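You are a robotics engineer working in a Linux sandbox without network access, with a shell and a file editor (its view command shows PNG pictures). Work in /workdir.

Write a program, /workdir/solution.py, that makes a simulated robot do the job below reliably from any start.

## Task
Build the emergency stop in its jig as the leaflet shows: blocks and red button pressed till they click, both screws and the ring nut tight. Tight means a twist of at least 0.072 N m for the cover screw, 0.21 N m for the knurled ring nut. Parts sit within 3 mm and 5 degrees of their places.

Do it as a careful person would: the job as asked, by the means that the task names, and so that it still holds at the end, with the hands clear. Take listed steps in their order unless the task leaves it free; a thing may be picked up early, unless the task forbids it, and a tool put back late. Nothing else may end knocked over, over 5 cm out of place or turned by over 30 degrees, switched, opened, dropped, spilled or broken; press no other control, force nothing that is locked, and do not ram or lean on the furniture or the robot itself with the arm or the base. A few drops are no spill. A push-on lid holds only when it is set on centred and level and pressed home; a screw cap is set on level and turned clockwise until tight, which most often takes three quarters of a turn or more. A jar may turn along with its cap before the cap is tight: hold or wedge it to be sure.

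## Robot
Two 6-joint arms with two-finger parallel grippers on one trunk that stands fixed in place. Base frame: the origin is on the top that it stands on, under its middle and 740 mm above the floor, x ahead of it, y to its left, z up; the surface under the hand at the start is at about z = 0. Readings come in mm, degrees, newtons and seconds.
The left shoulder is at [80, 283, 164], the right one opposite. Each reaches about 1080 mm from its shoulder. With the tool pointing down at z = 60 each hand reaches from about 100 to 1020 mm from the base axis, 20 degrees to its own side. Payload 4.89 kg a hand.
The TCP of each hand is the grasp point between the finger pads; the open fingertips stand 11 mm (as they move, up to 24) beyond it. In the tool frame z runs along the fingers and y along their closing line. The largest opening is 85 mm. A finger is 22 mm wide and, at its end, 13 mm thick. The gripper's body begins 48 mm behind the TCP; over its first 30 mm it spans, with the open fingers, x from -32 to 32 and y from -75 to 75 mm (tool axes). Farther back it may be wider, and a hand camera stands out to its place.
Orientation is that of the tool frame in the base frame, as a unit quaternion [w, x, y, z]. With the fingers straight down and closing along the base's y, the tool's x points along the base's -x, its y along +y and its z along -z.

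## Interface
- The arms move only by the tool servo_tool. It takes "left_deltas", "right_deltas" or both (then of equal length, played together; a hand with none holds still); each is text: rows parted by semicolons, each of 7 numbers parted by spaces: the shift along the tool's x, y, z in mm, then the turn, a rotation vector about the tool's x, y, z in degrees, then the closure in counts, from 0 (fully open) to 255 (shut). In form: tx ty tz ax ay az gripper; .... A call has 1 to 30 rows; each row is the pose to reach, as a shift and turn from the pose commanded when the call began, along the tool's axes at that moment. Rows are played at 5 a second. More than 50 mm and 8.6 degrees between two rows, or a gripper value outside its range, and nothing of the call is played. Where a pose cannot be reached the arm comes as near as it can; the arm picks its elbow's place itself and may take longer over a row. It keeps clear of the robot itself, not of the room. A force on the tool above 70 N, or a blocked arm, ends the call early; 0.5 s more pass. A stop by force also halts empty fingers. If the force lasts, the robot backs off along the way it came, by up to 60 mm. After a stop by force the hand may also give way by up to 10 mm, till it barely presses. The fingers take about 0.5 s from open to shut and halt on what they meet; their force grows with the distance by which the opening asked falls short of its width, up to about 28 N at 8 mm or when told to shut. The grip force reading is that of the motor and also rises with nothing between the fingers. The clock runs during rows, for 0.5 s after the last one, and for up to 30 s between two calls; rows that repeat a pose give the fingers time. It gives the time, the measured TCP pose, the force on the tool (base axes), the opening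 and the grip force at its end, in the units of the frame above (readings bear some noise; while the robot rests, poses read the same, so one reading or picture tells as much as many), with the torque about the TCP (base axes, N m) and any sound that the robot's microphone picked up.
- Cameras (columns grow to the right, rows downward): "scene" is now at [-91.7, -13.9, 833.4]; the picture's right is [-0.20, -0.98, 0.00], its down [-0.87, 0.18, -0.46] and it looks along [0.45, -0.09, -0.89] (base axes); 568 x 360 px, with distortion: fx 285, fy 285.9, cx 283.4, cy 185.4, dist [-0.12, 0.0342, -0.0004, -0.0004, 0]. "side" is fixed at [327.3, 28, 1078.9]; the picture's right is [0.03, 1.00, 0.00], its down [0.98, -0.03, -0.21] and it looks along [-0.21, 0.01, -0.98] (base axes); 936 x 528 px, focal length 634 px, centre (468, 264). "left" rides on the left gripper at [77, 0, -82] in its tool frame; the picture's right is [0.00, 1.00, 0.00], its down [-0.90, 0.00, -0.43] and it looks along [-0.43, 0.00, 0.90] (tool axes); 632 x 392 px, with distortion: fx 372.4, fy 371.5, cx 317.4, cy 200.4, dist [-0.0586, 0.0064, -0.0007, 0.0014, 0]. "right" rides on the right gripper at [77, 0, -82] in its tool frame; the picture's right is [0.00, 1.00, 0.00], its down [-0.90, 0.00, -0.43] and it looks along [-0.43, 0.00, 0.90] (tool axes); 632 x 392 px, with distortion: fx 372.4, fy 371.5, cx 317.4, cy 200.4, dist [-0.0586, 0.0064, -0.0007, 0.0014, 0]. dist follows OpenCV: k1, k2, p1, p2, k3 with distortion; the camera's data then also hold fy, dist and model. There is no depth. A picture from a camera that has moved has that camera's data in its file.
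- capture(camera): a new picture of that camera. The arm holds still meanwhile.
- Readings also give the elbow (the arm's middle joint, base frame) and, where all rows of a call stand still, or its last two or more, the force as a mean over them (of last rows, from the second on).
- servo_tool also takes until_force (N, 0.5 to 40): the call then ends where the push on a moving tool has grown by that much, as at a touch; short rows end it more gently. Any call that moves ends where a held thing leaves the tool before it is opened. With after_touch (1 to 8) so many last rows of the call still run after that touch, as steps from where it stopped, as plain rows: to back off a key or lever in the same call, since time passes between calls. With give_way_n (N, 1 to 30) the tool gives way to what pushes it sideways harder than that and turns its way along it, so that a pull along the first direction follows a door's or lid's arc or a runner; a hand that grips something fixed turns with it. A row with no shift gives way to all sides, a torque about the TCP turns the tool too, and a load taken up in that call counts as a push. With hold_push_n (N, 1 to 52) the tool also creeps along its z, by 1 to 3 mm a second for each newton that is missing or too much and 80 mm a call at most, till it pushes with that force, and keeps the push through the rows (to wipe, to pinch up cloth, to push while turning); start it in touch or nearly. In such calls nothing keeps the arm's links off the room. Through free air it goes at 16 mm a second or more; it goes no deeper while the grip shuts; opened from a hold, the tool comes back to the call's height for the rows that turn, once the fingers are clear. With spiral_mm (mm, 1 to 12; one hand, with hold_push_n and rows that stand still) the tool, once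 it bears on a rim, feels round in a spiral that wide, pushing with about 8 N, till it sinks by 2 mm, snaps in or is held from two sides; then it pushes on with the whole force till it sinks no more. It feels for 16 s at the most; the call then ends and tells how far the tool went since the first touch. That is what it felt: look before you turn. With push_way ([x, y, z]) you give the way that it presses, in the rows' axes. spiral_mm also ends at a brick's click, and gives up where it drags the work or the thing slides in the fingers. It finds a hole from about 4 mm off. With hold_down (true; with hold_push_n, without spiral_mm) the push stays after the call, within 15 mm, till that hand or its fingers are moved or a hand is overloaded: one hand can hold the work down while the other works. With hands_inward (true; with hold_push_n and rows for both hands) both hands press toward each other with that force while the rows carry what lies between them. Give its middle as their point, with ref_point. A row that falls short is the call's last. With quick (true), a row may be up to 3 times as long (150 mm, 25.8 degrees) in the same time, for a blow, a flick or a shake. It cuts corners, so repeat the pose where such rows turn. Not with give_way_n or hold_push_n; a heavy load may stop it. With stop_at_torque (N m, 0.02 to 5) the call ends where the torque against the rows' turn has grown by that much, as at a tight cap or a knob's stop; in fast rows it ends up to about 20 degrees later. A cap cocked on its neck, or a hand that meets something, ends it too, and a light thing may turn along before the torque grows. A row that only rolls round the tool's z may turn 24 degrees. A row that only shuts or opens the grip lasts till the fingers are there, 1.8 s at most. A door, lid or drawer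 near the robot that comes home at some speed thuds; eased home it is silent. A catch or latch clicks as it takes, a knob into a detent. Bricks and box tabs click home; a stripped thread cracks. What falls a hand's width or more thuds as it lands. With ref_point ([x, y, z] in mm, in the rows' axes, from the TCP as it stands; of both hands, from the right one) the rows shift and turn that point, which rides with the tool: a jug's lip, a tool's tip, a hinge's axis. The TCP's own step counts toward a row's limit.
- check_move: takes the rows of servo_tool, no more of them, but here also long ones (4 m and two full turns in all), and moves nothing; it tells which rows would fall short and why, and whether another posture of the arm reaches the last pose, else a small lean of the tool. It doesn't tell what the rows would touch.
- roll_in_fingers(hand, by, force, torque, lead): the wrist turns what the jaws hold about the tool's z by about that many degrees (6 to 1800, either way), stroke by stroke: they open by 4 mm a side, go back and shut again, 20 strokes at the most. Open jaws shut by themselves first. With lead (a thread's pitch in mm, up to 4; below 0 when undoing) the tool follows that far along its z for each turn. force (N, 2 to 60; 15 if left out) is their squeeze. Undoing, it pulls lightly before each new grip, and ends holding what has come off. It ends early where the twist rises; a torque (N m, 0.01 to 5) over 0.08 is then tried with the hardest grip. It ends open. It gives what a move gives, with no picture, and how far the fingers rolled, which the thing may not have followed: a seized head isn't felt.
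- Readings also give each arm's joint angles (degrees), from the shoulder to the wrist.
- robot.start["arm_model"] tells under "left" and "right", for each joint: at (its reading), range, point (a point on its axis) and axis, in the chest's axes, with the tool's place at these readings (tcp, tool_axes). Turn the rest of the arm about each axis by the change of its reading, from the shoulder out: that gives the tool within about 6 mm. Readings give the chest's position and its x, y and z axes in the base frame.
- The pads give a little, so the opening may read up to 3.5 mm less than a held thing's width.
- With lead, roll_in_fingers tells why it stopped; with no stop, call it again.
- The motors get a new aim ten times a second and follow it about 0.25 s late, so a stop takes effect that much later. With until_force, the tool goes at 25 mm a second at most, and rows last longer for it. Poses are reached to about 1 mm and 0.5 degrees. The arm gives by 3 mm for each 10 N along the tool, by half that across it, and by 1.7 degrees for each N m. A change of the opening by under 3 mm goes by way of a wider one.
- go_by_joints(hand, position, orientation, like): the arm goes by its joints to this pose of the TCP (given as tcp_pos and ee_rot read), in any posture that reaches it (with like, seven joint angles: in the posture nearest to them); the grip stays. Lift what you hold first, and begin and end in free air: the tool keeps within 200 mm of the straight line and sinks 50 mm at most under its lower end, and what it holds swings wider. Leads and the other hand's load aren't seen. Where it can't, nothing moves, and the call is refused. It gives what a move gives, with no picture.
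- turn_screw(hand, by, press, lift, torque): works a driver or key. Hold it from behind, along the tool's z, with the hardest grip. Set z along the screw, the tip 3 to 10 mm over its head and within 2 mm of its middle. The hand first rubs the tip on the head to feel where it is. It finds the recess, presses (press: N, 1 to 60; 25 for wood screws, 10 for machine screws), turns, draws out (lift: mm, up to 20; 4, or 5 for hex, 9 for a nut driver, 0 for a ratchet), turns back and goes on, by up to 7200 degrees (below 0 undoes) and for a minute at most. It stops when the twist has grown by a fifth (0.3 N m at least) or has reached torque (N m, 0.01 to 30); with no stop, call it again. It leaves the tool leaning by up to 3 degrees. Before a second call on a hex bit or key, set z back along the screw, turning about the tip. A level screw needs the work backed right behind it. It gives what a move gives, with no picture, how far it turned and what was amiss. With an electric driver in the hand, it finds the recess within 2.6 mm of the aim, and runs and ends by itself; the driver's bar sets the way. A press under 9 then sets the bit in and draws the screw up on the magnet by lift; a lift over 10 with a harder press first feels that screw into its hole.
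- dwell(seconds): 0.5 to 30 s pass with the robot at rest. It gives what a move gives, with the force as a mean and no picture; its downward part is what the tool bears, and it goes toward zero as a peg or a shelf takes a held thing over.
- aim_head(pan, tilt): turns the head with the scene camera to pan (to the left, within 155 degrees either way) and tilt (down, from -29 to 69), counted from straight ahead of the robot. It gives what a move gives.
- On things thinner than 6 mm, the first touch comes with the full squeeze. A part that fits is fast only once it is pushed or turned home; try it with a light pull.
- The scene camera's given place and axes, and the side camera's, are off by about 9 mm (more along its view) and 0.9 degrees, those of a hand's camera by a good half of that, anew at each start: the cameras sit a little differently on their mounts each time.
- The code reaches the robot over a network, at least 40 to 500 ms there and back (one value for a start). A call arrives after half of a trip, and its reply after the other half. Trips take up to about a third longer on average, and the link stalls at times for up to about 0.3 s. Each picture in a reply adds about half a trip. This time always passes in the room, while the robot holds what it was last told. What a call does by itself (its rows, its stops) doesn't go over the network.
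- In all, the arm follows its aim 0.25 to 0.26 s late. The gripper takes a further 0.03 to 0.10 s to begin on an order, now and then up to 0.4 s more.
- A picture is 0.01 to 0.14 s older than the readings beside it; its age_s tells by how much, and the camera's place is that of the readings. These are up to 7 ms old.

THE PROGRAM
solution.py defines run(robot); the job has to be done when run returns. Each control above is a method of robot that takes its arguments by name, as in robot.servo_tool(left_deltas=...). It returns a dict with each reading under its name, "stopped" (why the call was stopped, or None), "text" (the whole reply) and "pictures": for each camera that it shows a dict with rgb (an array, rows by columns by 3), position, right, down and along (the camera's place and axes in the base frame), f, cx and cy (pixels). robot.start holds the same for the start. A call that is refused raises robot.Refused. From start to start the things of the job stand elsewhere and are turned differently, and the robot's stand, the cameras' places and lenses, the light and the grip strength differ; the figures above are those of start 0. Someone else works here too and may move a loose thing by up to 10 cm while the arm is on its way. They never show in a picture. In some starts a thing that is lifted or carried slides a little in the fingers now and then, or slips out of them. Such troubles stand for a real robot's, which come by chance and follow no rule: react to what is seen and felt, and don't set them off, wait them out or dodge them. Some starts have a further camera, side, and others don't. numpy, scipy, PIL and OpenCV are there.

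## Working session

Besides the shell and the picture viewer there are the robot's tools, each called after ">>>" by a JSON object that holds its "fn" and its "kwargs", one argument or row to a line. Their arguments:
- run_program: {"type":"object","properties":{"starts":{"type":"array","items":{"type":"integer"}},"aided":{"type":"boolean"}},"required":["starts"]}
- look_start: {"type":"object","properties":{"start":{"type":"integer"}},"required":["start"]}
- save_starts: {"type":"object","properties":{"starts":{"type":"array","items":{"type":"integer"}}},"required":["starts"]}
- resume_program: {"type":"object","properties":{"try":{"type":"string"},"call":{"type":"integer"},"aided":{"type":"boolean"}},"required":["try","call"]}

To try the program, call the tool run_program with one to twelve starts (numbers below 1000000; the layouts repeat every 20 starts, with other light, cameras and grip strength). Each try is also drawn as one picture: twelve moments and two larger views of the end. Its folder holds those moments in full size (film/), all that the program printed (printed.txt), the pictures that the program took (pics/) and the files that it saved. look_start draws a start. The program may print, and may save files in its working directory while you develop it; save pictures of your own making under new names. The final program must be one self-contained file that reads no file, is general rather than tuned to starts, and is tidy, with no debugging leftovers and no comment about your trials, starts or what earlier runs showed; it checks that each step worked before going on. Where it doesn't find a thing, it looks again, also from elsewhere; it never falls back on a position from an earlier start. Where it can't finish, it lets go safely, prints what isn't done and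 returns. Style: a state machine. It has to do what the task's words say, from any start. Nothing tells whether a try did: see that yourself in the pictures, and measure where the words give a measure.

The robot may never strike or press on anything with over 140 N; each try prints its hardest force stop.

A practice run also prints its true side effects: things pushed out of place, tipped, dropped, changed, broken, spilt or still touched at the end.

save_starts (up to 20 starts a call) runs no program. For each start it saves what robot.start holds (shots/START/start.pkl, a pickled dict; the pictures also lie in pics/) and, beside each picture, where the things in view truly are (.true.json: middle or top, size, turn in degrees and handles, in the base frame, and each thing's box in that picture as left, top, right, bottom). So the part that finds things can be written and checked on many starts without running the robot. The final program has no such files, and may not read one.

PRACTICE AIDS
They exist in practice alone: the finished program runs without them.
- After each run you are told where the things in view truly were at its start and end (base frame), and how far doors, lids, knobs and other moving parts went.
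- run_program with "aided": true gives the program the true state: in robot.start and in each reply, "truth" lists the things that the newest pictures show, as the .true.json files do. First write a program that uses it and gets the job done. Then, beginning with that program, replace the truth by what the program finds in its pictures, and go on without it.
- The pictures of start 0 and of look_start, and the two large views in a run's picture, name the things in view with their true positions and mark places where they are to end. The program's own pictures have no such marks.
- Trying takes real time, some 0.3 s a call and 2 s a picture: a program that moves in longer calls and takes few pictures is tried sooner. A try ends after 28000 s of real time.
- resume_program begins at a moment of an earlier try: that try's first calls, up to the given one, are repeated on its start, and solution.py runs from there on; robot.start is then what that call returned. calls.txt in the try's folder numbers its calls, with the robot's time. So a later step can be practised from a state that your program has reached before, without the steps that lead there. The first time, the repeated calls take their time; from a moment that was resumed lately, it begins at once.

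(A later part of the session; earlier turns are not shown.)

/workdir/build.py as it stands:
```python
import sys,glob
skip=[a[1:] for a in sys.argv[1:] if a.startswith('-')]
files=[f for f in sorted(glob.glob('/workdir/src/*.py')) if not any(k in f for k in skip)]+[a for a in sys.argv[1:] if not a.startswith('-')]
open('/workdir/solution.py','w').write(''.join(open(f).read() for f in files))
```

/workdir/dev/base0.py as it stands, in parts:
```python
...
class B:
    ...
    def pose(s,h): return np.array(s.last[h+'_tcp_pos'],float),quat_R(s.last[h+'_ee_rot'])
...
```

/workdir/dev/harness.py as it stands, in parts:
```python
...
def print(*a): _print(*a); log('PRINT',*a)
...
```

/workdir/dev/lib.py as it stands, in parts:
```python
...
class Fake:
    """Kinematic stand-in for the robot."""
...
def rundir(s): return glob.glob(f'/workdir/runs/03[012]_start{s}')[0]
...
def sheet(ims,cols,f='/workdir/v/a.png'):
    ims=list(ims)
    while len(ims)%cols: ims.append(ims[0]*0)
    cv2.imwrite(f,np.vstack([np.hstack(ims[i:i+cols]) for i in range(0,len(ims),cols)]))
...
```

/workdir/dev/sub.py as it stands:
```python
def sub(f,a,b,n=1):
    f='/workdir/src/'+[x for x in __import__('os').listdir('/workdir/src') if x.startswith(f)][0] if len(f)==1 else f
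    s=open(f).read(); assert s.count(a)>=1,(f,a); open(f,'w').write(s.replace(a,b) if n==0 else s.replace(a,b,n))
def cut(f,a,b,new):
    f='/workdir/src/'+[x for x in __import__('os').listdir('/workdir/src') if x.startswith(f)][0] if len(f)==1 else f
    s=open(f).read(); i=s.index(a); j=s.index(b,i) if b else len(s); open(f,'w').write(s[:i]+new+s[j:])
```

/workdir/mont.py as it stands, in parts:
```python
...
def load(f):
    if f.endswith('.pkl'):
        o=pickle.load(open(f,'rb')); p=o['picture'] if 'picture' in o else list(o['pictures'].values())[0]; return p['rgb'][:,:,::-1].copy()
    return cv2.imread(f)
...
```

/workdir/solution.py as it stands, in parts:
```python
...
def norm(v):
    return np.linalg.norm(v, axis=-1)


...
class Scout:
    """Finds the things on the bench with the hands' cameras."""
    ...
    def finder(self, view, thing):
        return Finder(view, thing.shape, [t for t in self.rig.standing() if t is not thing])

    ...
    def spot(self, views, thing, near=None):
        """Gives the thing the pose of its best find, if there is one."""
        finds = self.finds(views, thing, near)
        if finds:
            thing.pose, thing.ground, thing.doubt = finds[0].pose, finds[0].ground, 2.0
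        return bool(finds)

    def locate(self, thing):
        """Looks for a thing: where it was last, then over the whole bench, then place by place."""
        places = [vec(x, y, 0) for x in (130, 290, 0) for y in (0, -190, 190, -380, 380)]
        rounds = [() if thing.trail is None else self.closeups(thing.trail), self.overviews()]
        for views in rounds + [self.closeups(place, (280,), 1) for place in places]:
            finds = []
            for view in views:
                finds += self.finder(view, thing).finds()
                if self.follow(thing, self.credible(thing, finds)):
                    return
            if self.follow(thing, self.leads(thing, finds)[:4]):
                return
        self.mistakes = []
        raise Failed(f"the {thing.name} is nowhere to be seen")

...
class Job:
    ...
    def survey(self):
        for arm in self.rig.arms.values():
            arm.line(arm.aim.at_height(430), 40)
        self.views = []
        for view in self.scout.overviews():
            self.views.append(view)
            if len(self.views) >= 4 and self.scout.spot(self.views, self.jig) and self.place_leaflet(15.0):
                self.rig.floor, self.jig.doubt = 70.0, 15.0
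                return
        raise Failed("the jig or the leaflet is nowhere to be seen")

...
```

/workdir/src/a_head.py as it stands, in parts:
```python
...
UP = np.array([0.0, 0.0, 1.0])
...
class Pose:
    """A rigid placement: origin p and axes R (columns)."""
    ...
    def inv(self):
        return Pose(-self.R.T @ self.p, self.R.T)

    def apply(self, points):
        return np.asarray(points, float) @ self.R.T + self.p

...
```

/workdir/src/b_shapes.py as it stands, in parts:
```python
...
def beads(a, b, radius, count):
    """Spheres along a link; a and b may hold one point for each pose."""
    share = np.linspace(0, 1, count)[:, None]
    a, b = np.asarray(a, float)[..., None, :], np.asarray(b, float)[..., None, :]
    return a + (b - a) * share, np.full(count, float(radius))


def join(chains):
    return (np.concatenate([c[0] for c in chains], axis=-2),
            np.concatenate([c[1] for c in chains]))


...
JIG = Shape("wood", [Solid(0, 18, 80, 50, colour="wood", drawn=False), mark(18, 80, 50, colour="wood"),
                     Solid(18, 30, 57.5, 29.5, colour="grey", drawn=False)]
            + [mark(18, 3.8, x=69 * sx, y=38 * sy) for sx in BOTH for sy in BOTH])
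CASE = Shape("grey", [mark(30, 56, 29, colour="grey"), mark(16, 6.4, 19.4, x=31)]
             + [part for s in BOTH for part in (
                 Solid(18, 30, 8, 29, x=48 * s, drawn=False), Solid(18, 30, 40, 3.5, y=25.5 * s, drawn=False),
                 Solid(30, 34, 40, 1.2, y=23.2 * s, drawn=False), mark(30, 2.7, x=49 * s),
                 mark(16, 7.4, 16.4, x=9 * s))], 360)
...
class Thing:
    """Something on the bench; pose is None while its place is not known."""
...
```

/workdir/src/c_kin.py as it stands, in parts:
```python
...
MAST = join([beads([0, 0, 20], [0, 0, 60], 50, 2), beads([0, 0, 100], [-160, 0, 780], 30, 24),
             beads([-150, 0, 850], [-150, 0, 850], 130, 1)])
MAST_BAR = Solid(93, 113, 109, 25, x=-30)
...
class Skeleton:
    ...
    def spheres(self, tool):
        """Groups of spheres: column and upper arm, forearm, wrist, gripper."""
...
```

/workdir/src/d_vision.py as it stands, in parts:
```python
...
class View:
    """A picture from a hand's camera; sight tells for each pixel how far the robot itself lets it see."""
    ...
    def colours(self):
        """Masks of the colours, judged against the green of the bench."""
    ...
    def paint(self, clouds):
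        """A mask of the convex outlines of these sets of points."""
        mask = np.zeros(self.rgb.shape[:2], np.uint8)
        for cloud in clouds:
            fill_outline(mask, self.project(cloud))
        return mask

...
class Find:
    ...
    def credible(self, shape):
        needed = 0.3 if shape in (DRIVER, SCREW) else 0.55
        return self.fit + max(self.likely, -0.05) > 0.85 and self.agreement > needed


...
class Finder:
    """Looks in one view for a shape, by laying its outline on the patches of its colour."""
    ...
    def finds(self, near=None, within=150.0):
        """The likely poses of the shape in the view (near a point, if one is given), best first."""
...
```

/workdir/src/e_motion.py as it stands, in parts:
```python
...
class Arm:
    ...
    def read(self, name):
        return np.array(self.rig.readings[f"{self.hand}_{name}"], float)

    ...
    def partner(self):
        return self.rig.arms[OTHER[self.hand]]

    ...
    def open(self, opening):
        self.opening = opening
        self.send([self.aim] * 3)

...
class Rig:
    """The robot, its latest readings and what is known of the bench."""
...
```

View /workdir/v/a.png

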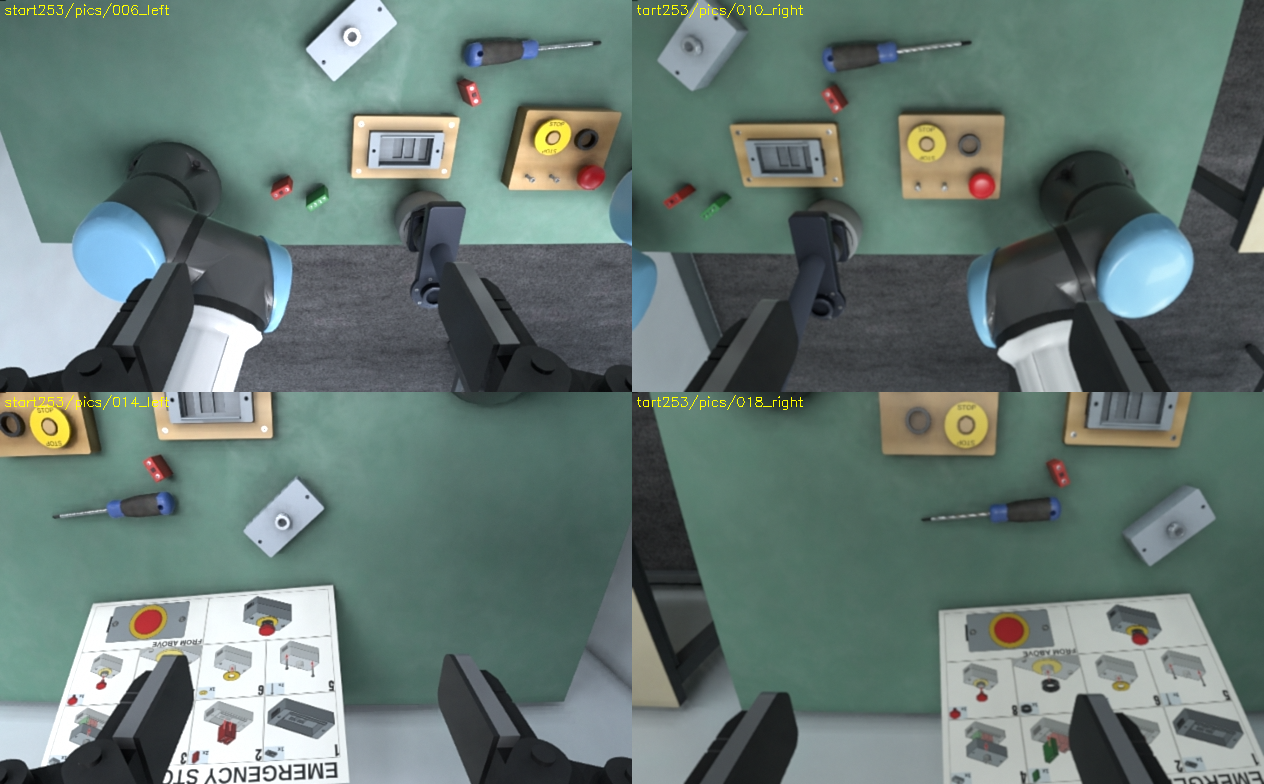

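```bash
cd /workdir; cat runs/055_start253/pics/018_right.json; echo; grep -n "def view_of" -A22 src/*.py | cut -d- -f3-; grep -n "^class View" -A42 src/*.py | cut -d- -f3-; grep -n "^JIG\b\|^TRAY\b\|^CASE\b" -A6 src/*.py | cut -d- -f3-; grep -n "def find_leaflet" -A22 src/*.py | cut -d- -f3-; ls runs | tail -60 | tr '\n' ' '
```

```text
{"position": [152.9, -189.9, 561.1], "right": [-0.0029, 1.0, -0.0028], "down": [0.9018, 0.0039, 0.4321], "along": [0.4321, -0.0012, -0.9018], "f": 372.4, "cx": 317.4, "cy": 200.4, "fy": 371.5, "dist": [-0.0586, 0.0064, -0.0007, 0.0014, 0], "model": "radial", "age_s": 0.031}
src/e_motion.py:117:    def view_of(self, picture):
        links = [(c[0], r) for c, r in self.body()[:3] + self.partner.body()]
        feet = beads(self.base * (1 - UP), self.partner.base * (1 - UP), 64, 2)
        return View(picture, self, join(links + [feet, MAST, MAST_BAR.spheres()]))

    def look(self):
        return self.view_of(self.rig.call("capture", camera=self.hand)["pictures"][self.hand])

    # Paths.

    def between(self, a, b, step, angle=8.0):
        """Poses after a up to b, turning the way that the last joint can go."""
        bones = self.skeleton([a, b])
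        leans, yaws = [swing(-UP, q.R[:, 2]) for q in (a, b)], []
        for q, lean, rough in zip((a, b), leans, bones.heading + bones.roll):
            yaws.append(rough + wrap(bearing((turn(-lean) @ q.R @ DOWNWARD)[:, 0]) - rough))
        if a.angle_to(b) < 30:
            yaws[1] = yaws[0] + wrap(yaws[1] - yaws[0])
        count = max(1, math.ceil(norm(b.p - a.p) / step),
                    math.ceil((norm(leans[1] - leans[0]) + abs(yaws[1] - yaws[0])) / angle))
        share = np.arange(1, count + 1)[:, None] / count
        axes = turn(leans[0] + share * (leans[1] - leans[0])) @ turn((yaws[0] + share * (yaws[1] - yaws[0])) * UP)
        return [Pose(p, R @ DOWNWARD) for p, R in zip(a.p + share * (b.p - a.p), axes)]
src/d_vision.py:17:class View:
    """A picture from a hand's camera; sight tells for each pixel how far the robot itself lets it see."""

    def __init__(self, picture, arm, robot_spheres):
        self.rgb, self.arm, self.tool = picture["rgb"].astype(np.float32), arm, arm.pose
        self.size = vec(*self.rgb.shape[1::-1])
        self.focal = vec(picture["f"], picture.get("fy", picture["f"]))
        self.centre = vec(picture["cx"], picture["cy"])
        self.dist = np.array(picture.get("dist", np.zeros(5)), float)
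        fingers = self.paint(self.tool.apply(s.corners) for s in finger_solids(arm.width))
        self.sight = np.full(fingers.shape, np.inf, np.float32)
        spheres = zip(self.pose.inv().apply(robot_spheres[0]), robot_spheres[1])
        for centre, radius in sorted(spheres, key=lambda s: -s[0][2]):
            if centre[2] > 1.5 * radius and norm(centre[:2]) < 1.3 * centre[2] + radius:
                u, v = self.pixels(centre[None])[0]
                cv2.circle(self.sight, (int(u), int(v)), int(self.focal[0] * (radius + 14) / centre[2]),
                           centre[2] - 0.3 * radius, -1)
        self.sight[cv2.dilate(fingers, np.ones((5, 5), np.uint8)) > 0] = 0
        self.blind = np.isfinite(self.sight).astype(np.uint8)

    @property
    def pose(self):
        return self.tool @ self.arm.mount

    @cached_property
    def colours(self):
        """Masks of the colours, judged against the green of the bench."""
        rgb = cv2.GaussianBlur(self.rgb, (0, 0), 0.8) + 4
        greenish = 3 * rgb[..., 1] > 1.1 * rgb.sum(2)
        bench = np.median(rgb[greenish], axis=0) if greenish.mean() > 0.01 else vec(80, 100, 86)
        r, g, b = np.log(rgb / bench).transpose(2, 0, 1)
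        light, r, b = (r + g + b) / 3, r - g, b - g
        red = (r > 0.42) & (r + 0.6 * b > 0.5)
        neutral = (np.hypot(r - 0.2, b - 0.14) < 0.13) & (r + b > 0.17) & (self.blind == 0)
        return {"bench": np.hypot(r, b) < 0.1, "red": red, "green": (r + b < -0.16) & (r < 0),
                "yellow": (b < -0.42) & (np.abs(r - 0.33) < 0.18) & (light > -0.5) | (b < -0.8) & (r > 0.1) & ~red,
                "wood": (r > 0.22) & (r - b > 0.36) & ~red, "blue": (b - 0.5 * r > 0.28) & (self.blind == 0),
                "grey": neutral, "white": neutral & (light > -0.3) & (r - b > 0.08),
                "steel": (r - b < 0.36) & (r + b > 0.17) & (b < 0.25) & ~red & (self.blind == 0),
                "black": (neutral & (light < 0.2)) | ((light < -1) & (r > 0.1) & ~red & (self.blind == 0))}

    def dark_spots(self, size):
        """A mask of what is darker than its surroundings and narrower than so many pixels."""
src/b_shapes.py:188:JIG = Shape("wood", [Solid(0, 18, 80, 50, colour="wood", drawn=False), mark(18, 80, 50, colour="wood"),
                     Solid(18, 30, 57.5, 29.5, colour="grey", drawn=False)]
            + [mark(18, 3.8, x=69 * sx, y=38 * sy) for sx in BOTH for sy in BOTH])
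src/b_shapes.py:191:CASE = Shape("grey", [mark(30, 56, 29, colour="grey"), mark(16, 6.4, 19.4, x=31)]
             + [part for s in BOTH for part in (
                 Solid(18, 30, 8, 29, x=48 * s, drawn=False), Solid(18, 30, 40, 3.5, y=25.5 * s, drawn=False),
                 Solid(30, 34, 40, 1.2, y=23.2 * s, drawn=False), mark(30, 2.7, x=49 * s),
                 mark(16, 7.4, 16.4, x=9 * s))], 360)
src/b_shapes.py:196:TRAY = Shape("wood", [Solid(0, 30, 75, 65, colour="wood")])
CONTACT = Shape("red", [Solid(0, 40, 16, 7, colour="red"), Solid(40, 42, 3, 3)]
                + [mark(40, 2.7, x=10 * s, colour="steel") for s in BOTH])
TERMINAL = Shape("green", [Solid(0, 40, 19, 6, colour="green")]
                 + [mark(40, 2.7, x=x, colour="steel") for x in (-13.5, -4.5, 4.5, 13.5)])
COVER = Shape("grey", [Solid(0, 34, 56, 29, colour="grey"), Solid(34, 50, 10.6, colour="grey"), mark(50, 6.35)]
              + [mark(34, 2.8, x=49 * s) for s in BOTH])
src/d_vision.py:513:def find_leaflet(views, jig):
    """The pose of the standing leaflet, of which each view may show only a part, or None."""
    finders, fits = [Finder(view, LEAFLET, [jig]) for view in views], []

    def printed(pose):
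        return sum((v.paint([pose.apply(LEAFLET.corners)]) & v.colours["yellow"]).sum() for v in views) > 40

    for rough in [find.pose for finder in finders for find in finder.finds()[:2] if printed(find.pose)]:
        sightings = [Sighting(v, LEAFLET, lambda x, v=v: (v.pose, slid(rough, x))) for v in views]
        x, agreements = fit_edges(sightings, (20, 20, 8), (30, 20, 12, 8, 5, 3, 2))
        fits.append((joint_overlap(finders, slid(rough, x)) + 0.5 * max(agreements), slid(rough, x)))
    return max(fits, key=lambda fit: fit[0])[1] if fits else None
047_start12 047_start14 047_start16 047_start17 047_start19 047_start2 047_start3 047_start5 047_start8 047_start9 048_start11 048_start19 048_start2 048_start7 049_start14 049_start16 049_start3 049_start8 050_start14 050_start16 050_start3 050_start8 051_start14 051_start16 051_start3 051_start8 052_start236 052_start237 052_start238 052_start239 052_start240 052_start241 052_start242 052_start243 052_start244 052_start245 052_start246 052_start247 053_start0 053_start11 053_start14 053_start17 053_start2 053_start6 054_start0 054_start12 054_start5 054_start9 055_start248 055_start249 055_start250 055_start251 055_start252 055_start253 055_start254 055_start255 055_start256 055_start257 055_start258 055_start259 
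```

```bash
cd /workdir; export OMP_NUM_THREADS=1 OPENBLAS_NUM_THREADS=1; cat > dev/t_jig.py <<'E'
exec(open('/workdir/dev/lib.py').read())
st=pickle.load(open(rundir(0)+'/start.pkl','rb'))
def views_of(d):
    out=[]
    fs=[f for f in sorted(glob.glob(d+'/pics/*.png')) if not os.path.basename(f).startswith('000') and ('left' in f or 'right' in f)][:4]
    for f in fs:
        rig=Rig(Fake(st),[]); j=json.load(open(f[:-4]+'.json')); h='left' if 'left' in os.path.basename(f) else 'right'; a=rig.arms[h]
        R=np.array([j['right'],j['down'],j['along']]).T; u,_,vt=np.linalg.svd(R); cam=Pose(np.array(j['position']),u@vt)
        j['rgb']=cv2.imread(f)[:,:,::-1]
        feet = beads(a.base * (1 - UP), a.partner.base * (1 - UP), 64, 2)
        tool=cam@a.mount.inv()
        rig.readings.update({h+'_tcp_pos':list(tool.p),h+'_ee_rot':list(np.roll(Rotation.from_matrix(tool.R).as_quat(),1))})
        out.append(View(j,a,join([feet,MAST,MAST_BAR.spheres()])))
    return out
def grey_share(view,pose):
    inside=view.paint([pose.apply(JIG.solids[2].corners)])>0
    return view.colours['grey'][inside].mean() if inside.any() else 0
if __name__=='__main__':
  for d in sys.argv[1:]:
    V=views_of(d); L=[]
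    for i,v in enumerate(V):
        for f in Finder(v,JIG,[]).finds():
            if f.credible(JIG): L.append((f.score,i,f))
    L.sort(key=lambda x:-x[0])
    print(d[5:], ' | '.join(f"{s:.2f} v{i} {f.pose.p[:2].round()} g{grey_share(V[i],f.pose):.2f}/{max(grey_share(v,f.pose) for v in V):.2f}" for s,i,f in L),flush=True)
E
time (python3 dev/t_jig.py runs/055_start* > /tmp/a.txt 2>&1 & python3 dev/t_jig.py runs/052_start* > /tmp/b.txt 2>&1; wait); cat /tmp/a.txt /tmp/b.txt
```

```text
055_start248 1.35 v0 [165. -44.] g0.87/0.87 | 1.35 v0 [165. -44.] g0.87/0.87 | 1.34 v1 [170. -48.] g0.87/0.87 | 1.34 v1 [170. -48.] g0.87/0.87 | 1.27 v2 [172. -49.] g0.88/0.88 | 1.27 v2 [172. -49.] g0.88/0.88 | 1.22 v3 [170. -54.] g0.89/0.89 | 1.22 v3 [170. -54.] g0.89/0.89
055_start249 1.38 v0 [134.  48.] g0.89/0.90 | 1.38 v0 [134.  48.] g0.89/0.90 | 1.33 v1 [130.  46.] g0.85/0.93 | 1.33 v1 [130.  46.] g0.85/0.93 | 1.12 v2 [ 142. -217.] g0.00/0.05 | 1.12 v2 [ 142. -217.] g0.00/0.05 | 0.94 v2 [126.  50.] g0.94/0.95 | 0.94 v2 [126.  50.] g0.94/0.95 | 0.91 v3 [133.  51.] g0.91/0.91 | 0.91 v3 [133.  51.] g0.91/0.91
055_start250 1.38 v0 [130.  57.] g0.89/0.94 | 1.38 v0 [130.  57.] g0.89/0.94 | 1.33 v1 [126.  48.] g0.85/0.92 | 1.33 v1 [126.  48.] g0.85/0.92 | 1.13 v2 [ 145. -226.] g0.01/0.05 | 0.94 v3 [134.  54.] g0.91/0.91 | 0.94 v3 [134.  54.] g0.91/0.91 | 0.86 v2 [128.  39.] g0.94/0.94 | 0.86 v2 [128.  39.] g0.94/0.94
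055_start251 1.38 v3 [ 213. -101.] g0.91/0.91 | 1.38 v3 [ 213. -101.] g0.91/0.91 | 1.38 v1 [230. -97.] g0.88/0.88 | 1.38 v1 [230. -97.] g0.88/0.88 | 1.28 v2 [215. -89.] g0.87/0.87 | 1.28 v2 [215. -89.] g0.87/0.87 | 1.24 v0 [ 228. -110.] g0.89/0.89 | 1.24 v0 [ 228. -110.] g0.89/0.89
055_start252 1.33 v1 [142.  56.] g0.86/0.86 | 1.33 v1 [142.  56.] g0.86/0.86 | 1.33 v0 [130.  45.] g0.85/0.87 | 1.33 v0 [130.  45.] g0.85/0.87 | 1.15 v2 [ 146. -201.] g0.01/0.02 | 1.15 v2 [ 146. -201.] g0.01/0.02
055_start253 1.13 v2 [ 143. -213.] g0.03/0.03 | 1.13 v2 [ 143. -213.] g0.03/0.03 | 0.87 v2 [127.  47.] g0.92/0.96 | 0.87 v2 [127.  47.] g0.92/0.96 | 0.86 v3 [136.  47.] g0.92/0.92 | 0.86 v3 [136.  47.] g0.92/0.92
055_start254 1.37 v0 [125. 156.] g0.88/0.88 | 1.37 v0 [125. 156.] g0.88/0.88 | 1.34 v1 [131. 155.] g0.84/0.89 | 1.34 v1 [131. 155.] g0.84/0.89 | 1.19 v2 [ 153. -108.] g0.02/0.04 | 1.19 v2 [ 153. -108.] g0.02/0.04 | 1.03 v0 [139. -95.] g0.00/0.03 | 1.03 v0 [139. -95.] g0.00/0.03 | 0.92 v2 [135. 143.] g0.96/0.96 | 0.92 v2 [135. 143.] g0.96/0.96
055_start255 1.29 v1 [135.  56.] g0.88/0.92 | 1.29 v1 [135.  56.] g0.88/0.92 | 1.27 v0 [126.  51.] g0.82/0.96 | 1.27 v0 [126.  51.] g0.82/0.96 | 1.18 v2 [ 155. -210.] g0.02/0.03 | 1.18 v2 [ 155. -210.] g0.02/0.03
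055_start256 1.36 v3 [210.   9.] g0.90/0.90 | 1.36 v3 [210.   9.] g0.90/0.90 | 1.36 v1 [228.  -7.] g0.89/0.89 | 1.36 v1 [228.  -7.] g0.89/0.89 | 1.33 v0 [223.   5.] g0.90/0.90 | 1.33 v0 [223.   5.] g0.90/0.90 | 1.33 v2 [217.  -6.] g0.91/0.91 | 1.33 v2 [217.  -6.] g0.91/0.91
055_start257 1.29 v1 [172. -54.] g0.87/0.87 | 1.29 v1 [172. -54.] g0.87/0.87 | 1.23 v3 [166. -48.] g0.88/0.88 | 1.23 v3 [166. -48.] g0.88/0.88 | 1.21 v2 [168. -63.] g0.95/0.95 | 1.21 v2 [168. -63.] g0.95/0.95
055_start258 1.38 v0 [130.  56.] g0.87/0.94 | 1.38 v0 [130.  56.] g0.87/0.94 | 1.26 v1 [125.  44.] g0.82/0.95 | 1.26 v1 [125.  44.] g0.82/0.95 | 1.09 v2 [ 147. -207.] g0.00/0.04 | 0.94 v3 [138.  52.] g0.92/0.92 | 0.94 v3 [138.  52.] g0.92/0.92 | 0.85 v2 [129.  41.] g0.94/0.94 | 0.85 v2 [129.  41.] g0.94/0.94
055_start259 1.37 v0 [133.  50.] g0.86/0.86 | 1.37 v0 [133.  50.] g0.86/0.86 | 1.34 v1 [129.  61.] g0.87/0.87 | 1.34 v1 [129.  61.] g0.87/0.87 | 1.11 v2 [ 145. -214.] g0.01/0.04 | 1.11 v2 [ 145. -214.] g0.01/0.04 | 0.94 v2 [127.  49.] g0.95/0.95 | 0.94 v2 [127.  49.] g0.95/0.95 | 0.93 v3 [130.  41.] g0.91/0.91 | 0.93 v3 [130.  41.] g0.91/0.91
052_start236 1.32 v0 [215.   1.] g0.88/0.89 | 1.32 v0 [215.   1.] g0.88/0.89 | 1.31 v2 [226.   2.] g0.89/0.90 | 1.31 v2 [226.   2.] g0.89/0.90
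052_start237 1.37 v1 [171. -47.] g0.89/0.91 | 1.37 v1 [171. -47.] g0.89/0.91 | 1.37 v3 [171. -52.] g0.92/0.92 | 1.37 v3 [171. -52.] g0.92/0.92 | 1.33 v0 [172. -52.] g0.90/0.92 | 1.33 v0 [172. -52.] g0.90/0.92
052_start238 1.37 v0 [124.  54.] g0.87/0.94 | 1.37 v0 [124.  54.] g0.87/0.94 | 1.33 v1 [119.  50.] g0.84/0.95 | 1.33 v1 [119.  50.] g0.84/0.95 | 1.15 v2 [ 153. -193.] g0.01/0.02 | 1.15 v2 [ 153. -193.] g0.01/0.02 | 0.92 v2 [136.  50.] g0.93/0.93 | 0.92 v2 [136.  50.] g0.93/0.93
052_start239 1.35 v1 [144.  60.] g0.86/0.86 | 1.35 v1 [144.  60.] g0.86/0.86 | 1.33 v0 [131.  52.] g0.85/0.95 | 1.33 v0 [131.  52.] g0.85/0.95 | 1.15 v2 [ 148. -211.] g0.00/0.03 | 1.15 v2 [ 148. -211.] g0.00/0.03 | 0.93 v2 [132.  50.] g0.93/0.93 | 0.93 v2 [132.  50.] g0.93/0.93 | 0.92 v3 [118.  44.] g0.90/0.94 | 0.92 v3 [118.  44.] g0.90/0.94
052_start240 1.34 v1 [132.  51.] g0.87/0.91 | 1.34 v1 [132.  51.] g0.87/0.91 | 1.32 v0 [123.  59.] g0.86/0.93 | 1.32 v0 [123.  59.] g0.86/0.93 | 1.18 v2 [ 155. -215.] g0.01/0.03 | 0.92 v3 [127.  52.] g0.91/0.91 | 0.92 v3 [127.  52.] g0.91/0.91 | 0.85 v2 [140.  44.] g0.93/0.93 | 0.85 v2 [140.  44.] g0.93/0.93
052_start241 1.34 v1 [141.  50.] g0.85/0.85 | 1.34 v1 [141.  50.] g0.85/0.85 | 1.29 v0 [134.  47.] g0.90/0.90 | 1.29 v0 [134.  47.] g0.90/0.90 | 1.10 v2 [ 142. -199.] g0.01/0.04 | 0.91 v3 [124.  48.] g0.90/0.93 | 0.91 v3 [124.  48.] g0.90/0.93 | 0.88 v2 [124.  48.] g0.93/0.93 | 0.88 v2 [124.  48.] g0.93/0.93
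052_start242 1.38 v3 [165. -46.] g0.92/0.92 | 1.38 v3 [165. -46.] g0.92/0.92 | 1.36 v1 [171. -52.] g0.89/0.90 | 1.36 v1 [171. -52.] g0.89/0.90 | 1.33 v2 [174. -51.] g0.92/0.92 | 1.33 v2 [174. -51.] g0.92/0.92 | 1.27 v0 [166. -53.] g0.90/0.90 | 1.27 v0 [166. -53.] g0.90/0.90
052_start243 1.34 v0 [139.  51.] g0.86/0.86 | 1.34 v0 [139.  51.] g0.86/0.86 | 1.25 v1 [129.  57.] g0.89/0.89 | 1.25 v1 [129.  57.] g0.89/0.89 | 1.13 v2 [ 138. -209.] g0.01/0.04 | 1.13 v2 [ 138. -209.] g0.01/0.04 | 0.93 v2 [122.  52.] g0.92/0.95 | 0.93 v2 [122.  52.] g0.92/0.95 | 0.85 v3 [128.  57.] g0.92/0.92 | 0.85 v3 [128.  57.] g0.92/0.92
052_start244 1.36 v0 [129.  58.] g0.86/0.87 | 1.36 v0 [129.  58.] g0.86/0.87 | 1.34 v1 [133.  50.] g0.85/0.86 | 1.34 v1 [133.  50.] g0.85/0.86 | 1.12 v2 [ 144. -216.] g0.01/0.04 | 1.12 v2 [ 144. -216.] g0.01/0.04 | 0.93 v2 [130.  46.] g0.93/0.93 | 0.93 v2 [130.  46.] g0.93/0.93 | 0.92 v3 [125.  46.] g0.91/0.95 | 0.92 v3 [125.  46.] g0.91/0.95
052_start245 1.37 v0 [133.  48.] g0.86/0.93 | 1.37 v0 [133.  48.] g0.86/0.93 | 1.33 v1 [127.  48.] g0.86/0.96 | 1.33 v1 [127.  48.] g0.86/0.96 | 1.14 v2 [ 146. -212.] g0.01/0.02 | 1.14 v2 [ 146. -212.] g0.01/0.02 | 0.94 v2 [129.  51.] g0.94/0.96 | 0.94 v2 [129.  51.] g0.94/0.96 | 0.90 v3 [138.  53.] g0.91/0.91 | 0.90 v3 [138.  53.] g0.91/0.91
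052_start246 1.37 v0 [135.  57.] g0.87/0.87 | 1.37 v0 [135.  57.] g0.87/0.87 | 1.27 v1 [133.  46.] g0.84/0.84 | 1.27 v1 [133.  46.] g0.84/0.84 | 1.02 v2 [ 131. -199.] g0.00/0.03 | 1.02 v2 [ 131. -199.] g0.00/0.03 | 0.92 v2 [118.  46.] g0.92/0.92 | 0.92 v2 [118.  46.] g0.92/0.92
052_start247 1.33 v1 [133.  55.] g0.88/0.94 | 1.33 v1 [133.  55.] g0.88/0.94 | 1.23 v0 [123.  50.] g0.84/0.95 | 1.23 v0 [123.  50.] g0.84/0.95 | 1.19 v2 [ 155. -203.] g0.00/0.03 | 1.19 v2 [ 155. -203.] g0.00/0.03 | 0.85 v3 [128.  55.] g0.93/0.94 | 0.85 v3 [128.  55.] g0.93/0.94
real	0m7.716s
user	0m14.652s
sys	0m0.275s
```

```bash
cd /workdir; export OMP_NUM_THREADS=1 OPENBLAS_NUM_THREADS=1; cat > /tmp/t.py <<'E'
__name__='x'
exec(open('/workdir/dev/t_jig.py').read())
ims=[]
for d,idx in (('runs/055_start253',(0,1)),('runs/055_start257',(0,)),('runs/052_start236',(1,3))):
    V=views_of(d)
    for i in idx:
        v=V[i]; F=Finder(v,JIG,[])
        print(d,i,[(round(f.overlap,2),round(f.agreement,2),f.pose.p.round(),round(f.pose.yaw)) for f in F.finds()])
        im=v.rgb[:,:,::-1].astype(np.uint8).copy(); im[v.colours['wood']]=(255,0,255); ims.append(im)
sheet(ims,3)
E
python3 /tmp/t.py; grep -n "^class Failed" -A14 src/*.py | cut -d- -f3-; grep -n "def lose" -A8 src/*.py | cut -d- -f3-
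```

```text
runs/055_start253 0 [(0.96, 0.52, array([135.,  56.,   0.]), 90), (0.96, 0.52, array([135.,  56.,   0.]), 90), (0.81, 0.46, array([ 146., -189.,    0.]), 90), (0.81, 0.46, array([ 146., -189.,    0.]), 90)]
runs/055_start253 1 [(0.99, 0.53, array([123.,  63.,   0.]), 89), (0.99, 0.53, array([123.,  63.,   0.]), 89), (0.8, 0.41, array([ 136., -193.,    0.]), 90), (0.8, 0.41, array([ 136., -193.,    0.]), 90)]
runs/055_start257 0 [(0.99, 0.47, array([162., -48.,   0.]), 89), (0.99, 0.47, array([162., -48.,   0.]), 89), (0.77, 0.34, array([180., 208.,   0.]), 89), (0.77, 0.34, array([180., 208.,   0.]), 89)]
runs/052_start236 1 [(0.97, 0.52, array([224.,   1.,   0.]), 90), (0.97, 0.52, array([224.,   1.,   0.]), 90), (0.83, 0.33, array([224., 240.,   0.]), 0), (0.83, 0.22, array([228., 236.,   0.]), 174)]
runs/052_start236 3 [(0.97, 0.55, array([218.,   3.,   0.]), 90), (0.97, 0.55, array([218.,   3.,   0.]), 90), (0.83, 0.42, array([207., 243.,   0.]), 0), (0.83, 0.42, array([207., 243.,   0.]), 180)]
src/a_head.py:21:class Failed(Exception):
    """A step did not work."""


class Blocked(Failed):
    """The arm has no clear way to a pose."""


class Dropped(Failed):
    """The thing in the hand has left it."""


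class OutOfTime(Exception):
    """The job has taken far longer than it should."""

src/b_shapes.py:250:    def lose(self, trail):
        self.pose, self.trail, self.fitted, self.rough = None, trail * (1 - UP), False, False

    def touches(self, other, within):
        centres, radii = self.shape.spheres
        return other.gap((self.pose.apply(centres), radii)) < within

    def hides(self, points, eye):
        back = self.pose.inv()
```

View /workdir/v/a.png

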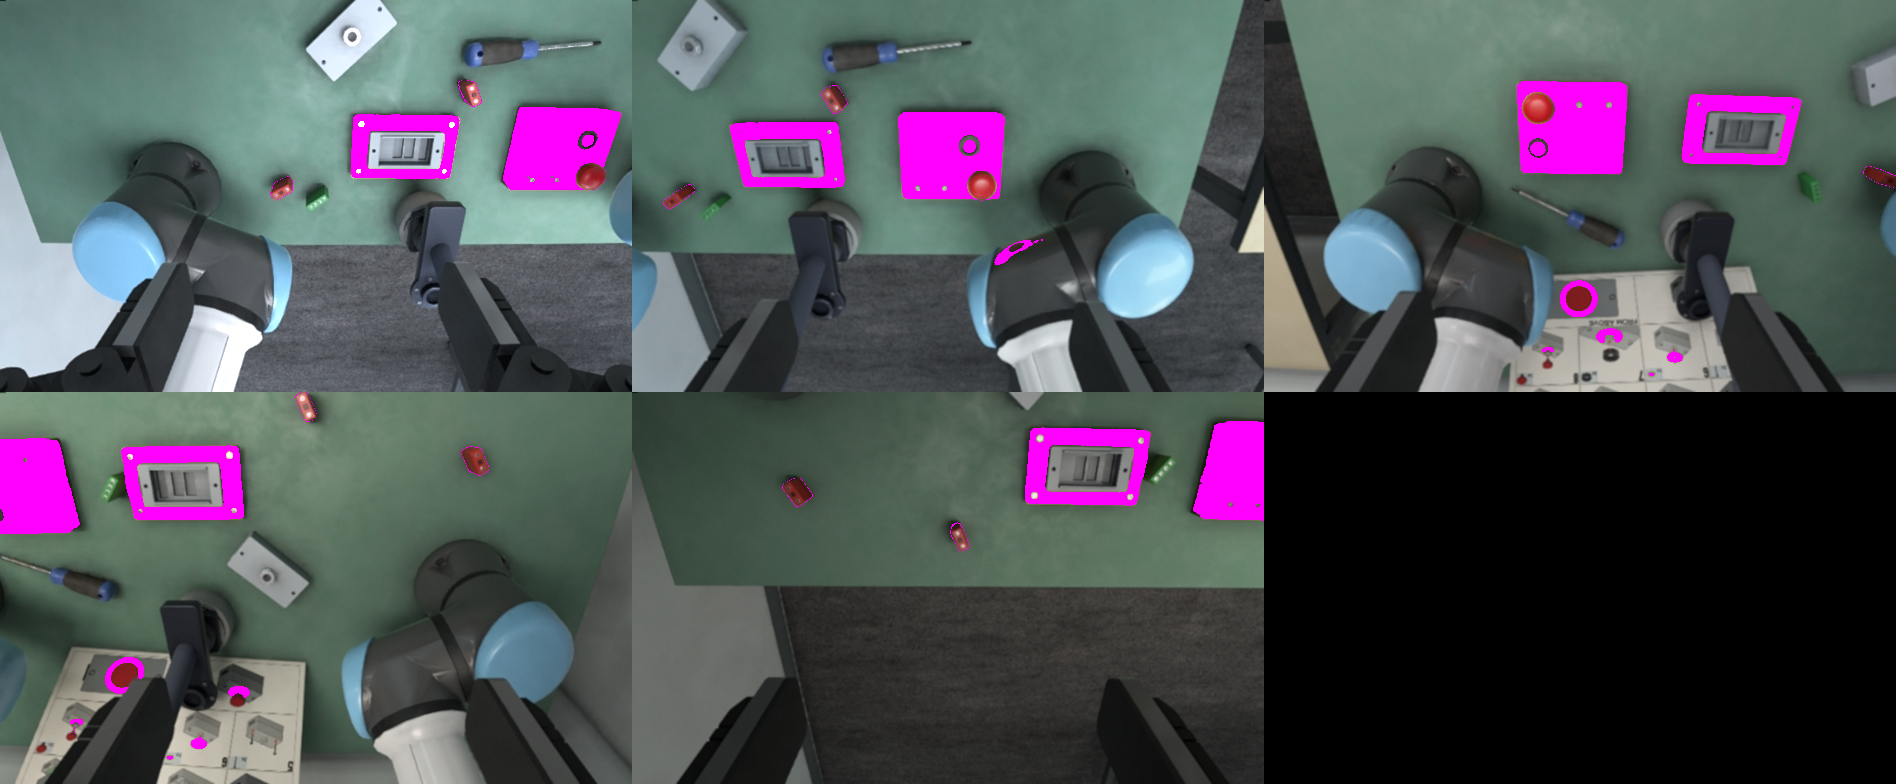

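```bash
cd /workdir; export OMP_NUM_THREADS=1 OPENBLAS_NUM_THREADS=1; cp -r src keep/src_055; cat > /tmp/e.py <<'E'
exec(open('/workdir/dev/sub.py').read())
sub('g','''    def locate(self, thing):
''','''    def spot_jig(self, views, jig):
        """Like spot, for the jig: the grey case in it tells it from the tray, which is of the same wood."""
        def holds_case(view, pose):
            inside = view.paint(pose.apply(s.corners) for s in JIG.solids if s.colour == CASE.colour) > 0
            return view.colours[CASE.colour][inside].sum() > 0.4 * inside.sum()

        finds = [find for view in views for find in self.finder(view, jig).finds()
                 if find.fit > 0.85 and holds_case(view, find.pose)]
        if finds:
            jig.pose = max(finds, key=lambda f: f.score).pose
        return bool(finds)

    def locate(self, thing):
''')
sub('j','self.scout.spot(self.views, self.jig) and','self.scout.spot_jig(self.views, self.jig) and')
E
python3 /tmp/e.py; python3 build.py; diff solution.py keep/solution_055.py; grep -n "^class Thing" -A16 src/b_shapes.py; grep -n "def paint" -A10 src/d_vision.py
cat > /tmp/t.py <<'E'
__name__='x'
exec(open('/workdir/dev/t_jig.py').read())
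for d in sys.argv[1:]:
    try: V=views_of(d)
    except Exception as e: print(d,'skip',e); continue
    if len(V)<4: continue
    a,b=Thing('jig',JIG),Thing('jig',JIG); S=Scout(Rig(Fake(st),[]))
    ok=S.spot_jig(V,a); ok2=S.spot(V,b)
    print(d[5:],ok,ok and a.pose.p.round(),'same' if ok and ok2 and norm(a.pose.p-b.pose.p)<0.01 else ('OLD',ok2 and b.pose.p.round()),a.ground,b.ground,flush=True)
E
time (python3 /tmp/t.py runs/055_start* runs/0*_start2[01]? > /tmp/a.txt 2>&1 & python3 /tmp/t.py runs/052_start* runs/04*_start2[23]? > /tmp/b.txt 2>&1; wait); cat /tmp/a.txt /tmp/b.txt
```

```text
1698,1709d1697
<     def spot_jig(self, views, jig):
<         """Like spot, for the jig: the grey case in it tells it from the tray, which is of the same wood."""
<         def holds_case(view, pose):
<             inside = view.paint(pose.apply(s.corners) for s in JIG.solids if s.colour == CASE.colour) > 0
<             return view.colours[CASE.colour][inside].sum() > 0.4 * inside.sum()
< 
<         finds = [find for view in views for find in self.finder(view, jig).finds()
<                  if find.fit > 0.85 and holds_case(view, find.pose)]
<         if finds:
<             jig.pose = max(finds, key=lambda f: f.score).pose
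<         return bool(finds)
< 
2449c2437
<             if len(self.views) >= 4 and self.scout.spot_jig(self.views, self.jig) and self.place_leaflet(15.0):
---
>             if len(self.views) >= 4 and self.scout.spot(self.views, self.jig) and self.place_leaflet(15.0):
217:class Thing:
218-    """Something on the bench; pose is None while its place is not known."""
219-    name: str
220-    shape: Shape
221-    pose: Pose = None
222-    ground: float = 0.0     # the height of what it stands on
223-    doubt: float = 0.0      # how far off its pose may be
224-    trail: np.ndarray = None    # where to look for it first
225-    home: Pose = None       # where it was first picked up
226-    fitted: bool = False
227-    rough: bool = False     # its pose is no more than a guess
228-
229-    @property
230-    def loose(self):
231-        return not self.fitted and self.shape not in (JIG, CASE, TRAY, LEAFLET)
232-
233-    @property
82:    def paint(self, clouds):
83-        """A mask of the convex outlines of these sets of points."""
84-        mask = np.zeros(self.rgb.shape[:2], np.uint8)
85-        for cloud in clouds:
86-            fill_outline(mask, self.project(cloud))
87-        return mask
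88-
89-    def relief(self, things):
90-        """For each pixel: the height at which its ray meets one of these upright things."""
91-        heights = np.zeros(self.rgb.shape[:2], np.float32)
92-        sections = [t.pose.apply(s.section(z)) for t in things for s in t.shape.bodies
055_start248 True [165. -44.   0.] same 0.0 0.0
055_start249 True [134.  48.   0.] same 0.0 0.0
055_start250 True [130.  57.   0.] same 0.0 0.0
055_start251 True [ 213. -101.    0.] same 0.0 0.0
055_start252 True [142.  56.   0.] same 0.0 0.0
055_start253 True [123.  63.   0.] ('OLD', array([ 143., -213.,    0.])) 0.0 0.0
055_start254 True [125. 156.   0.] same 0.0 0.0
055_start255 True [135.  56.   0.] same 0.0 0.0
055_start256 True [210.   9.   0.] same 0.0 0.0
055_start257 True [172. -54.   0.] same 0.0 0.0
055_start258 True [130.  56.   0.] same 0.0 0.0
055_start259 True [133.  50.   0.] same 0.0 0.0
052_start236 True [215.   1.   0.] same 0.0 0.0
052_start237 True [171. -47.   0.] same 0.0 0.0
052_start238 True [124.  54.   0.] same 0.0 0.0
052_start239 True [144.  60.   0.] same 0.0 0.0
052_start240 True [132.  51.   0.] same 0.0 0.0
052_start241 True [141.  50.   0.] same 0.0 0.0
052_start242 True [165. -46.   0.] same 0.0 0.0
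052_start243 True [139.  51.   0.] same 0.0 0.0
052_start244 True [129.  58.   0.] same 0.0 0.0
052_start245 True [133.  48.   0.] same 0.0 0.0
052_start246 True [135.  57.   0.] same 0.0 0.0
052_start247 True [133.  55.   0.] same 0.0 0.0
real	0m13.748s
user	0m27.190s
sys	0m0.109s
```

```bash
cd /workdir; cp solution.py keep/solution_056.py; python3 -c "import ast;ast.parse(open('solution.py').read())"; awk 'length>120' solution.py | wc -l; grep -n "open(\|pickle\|truth\|harness" solution.py
```

```text
0
1281:    def open(self, opening):
1884:        arm.open(grip.opening)
1897:        arm.open(0)
1950:            taker.open(hold.width + SPARE)
1954:        giver.open(load.width + SPARE)
1956:        taker.open(0)
1993:        arm.open(min(load.width + (50 if load.rough else 9), 85))
2047:            arm.open(0)
2050:            arm.open(load.width + 9)
2140:        arm.open(0)
2142:        arm.open(width + 10)
2158:            arm.open(width + 10)
```

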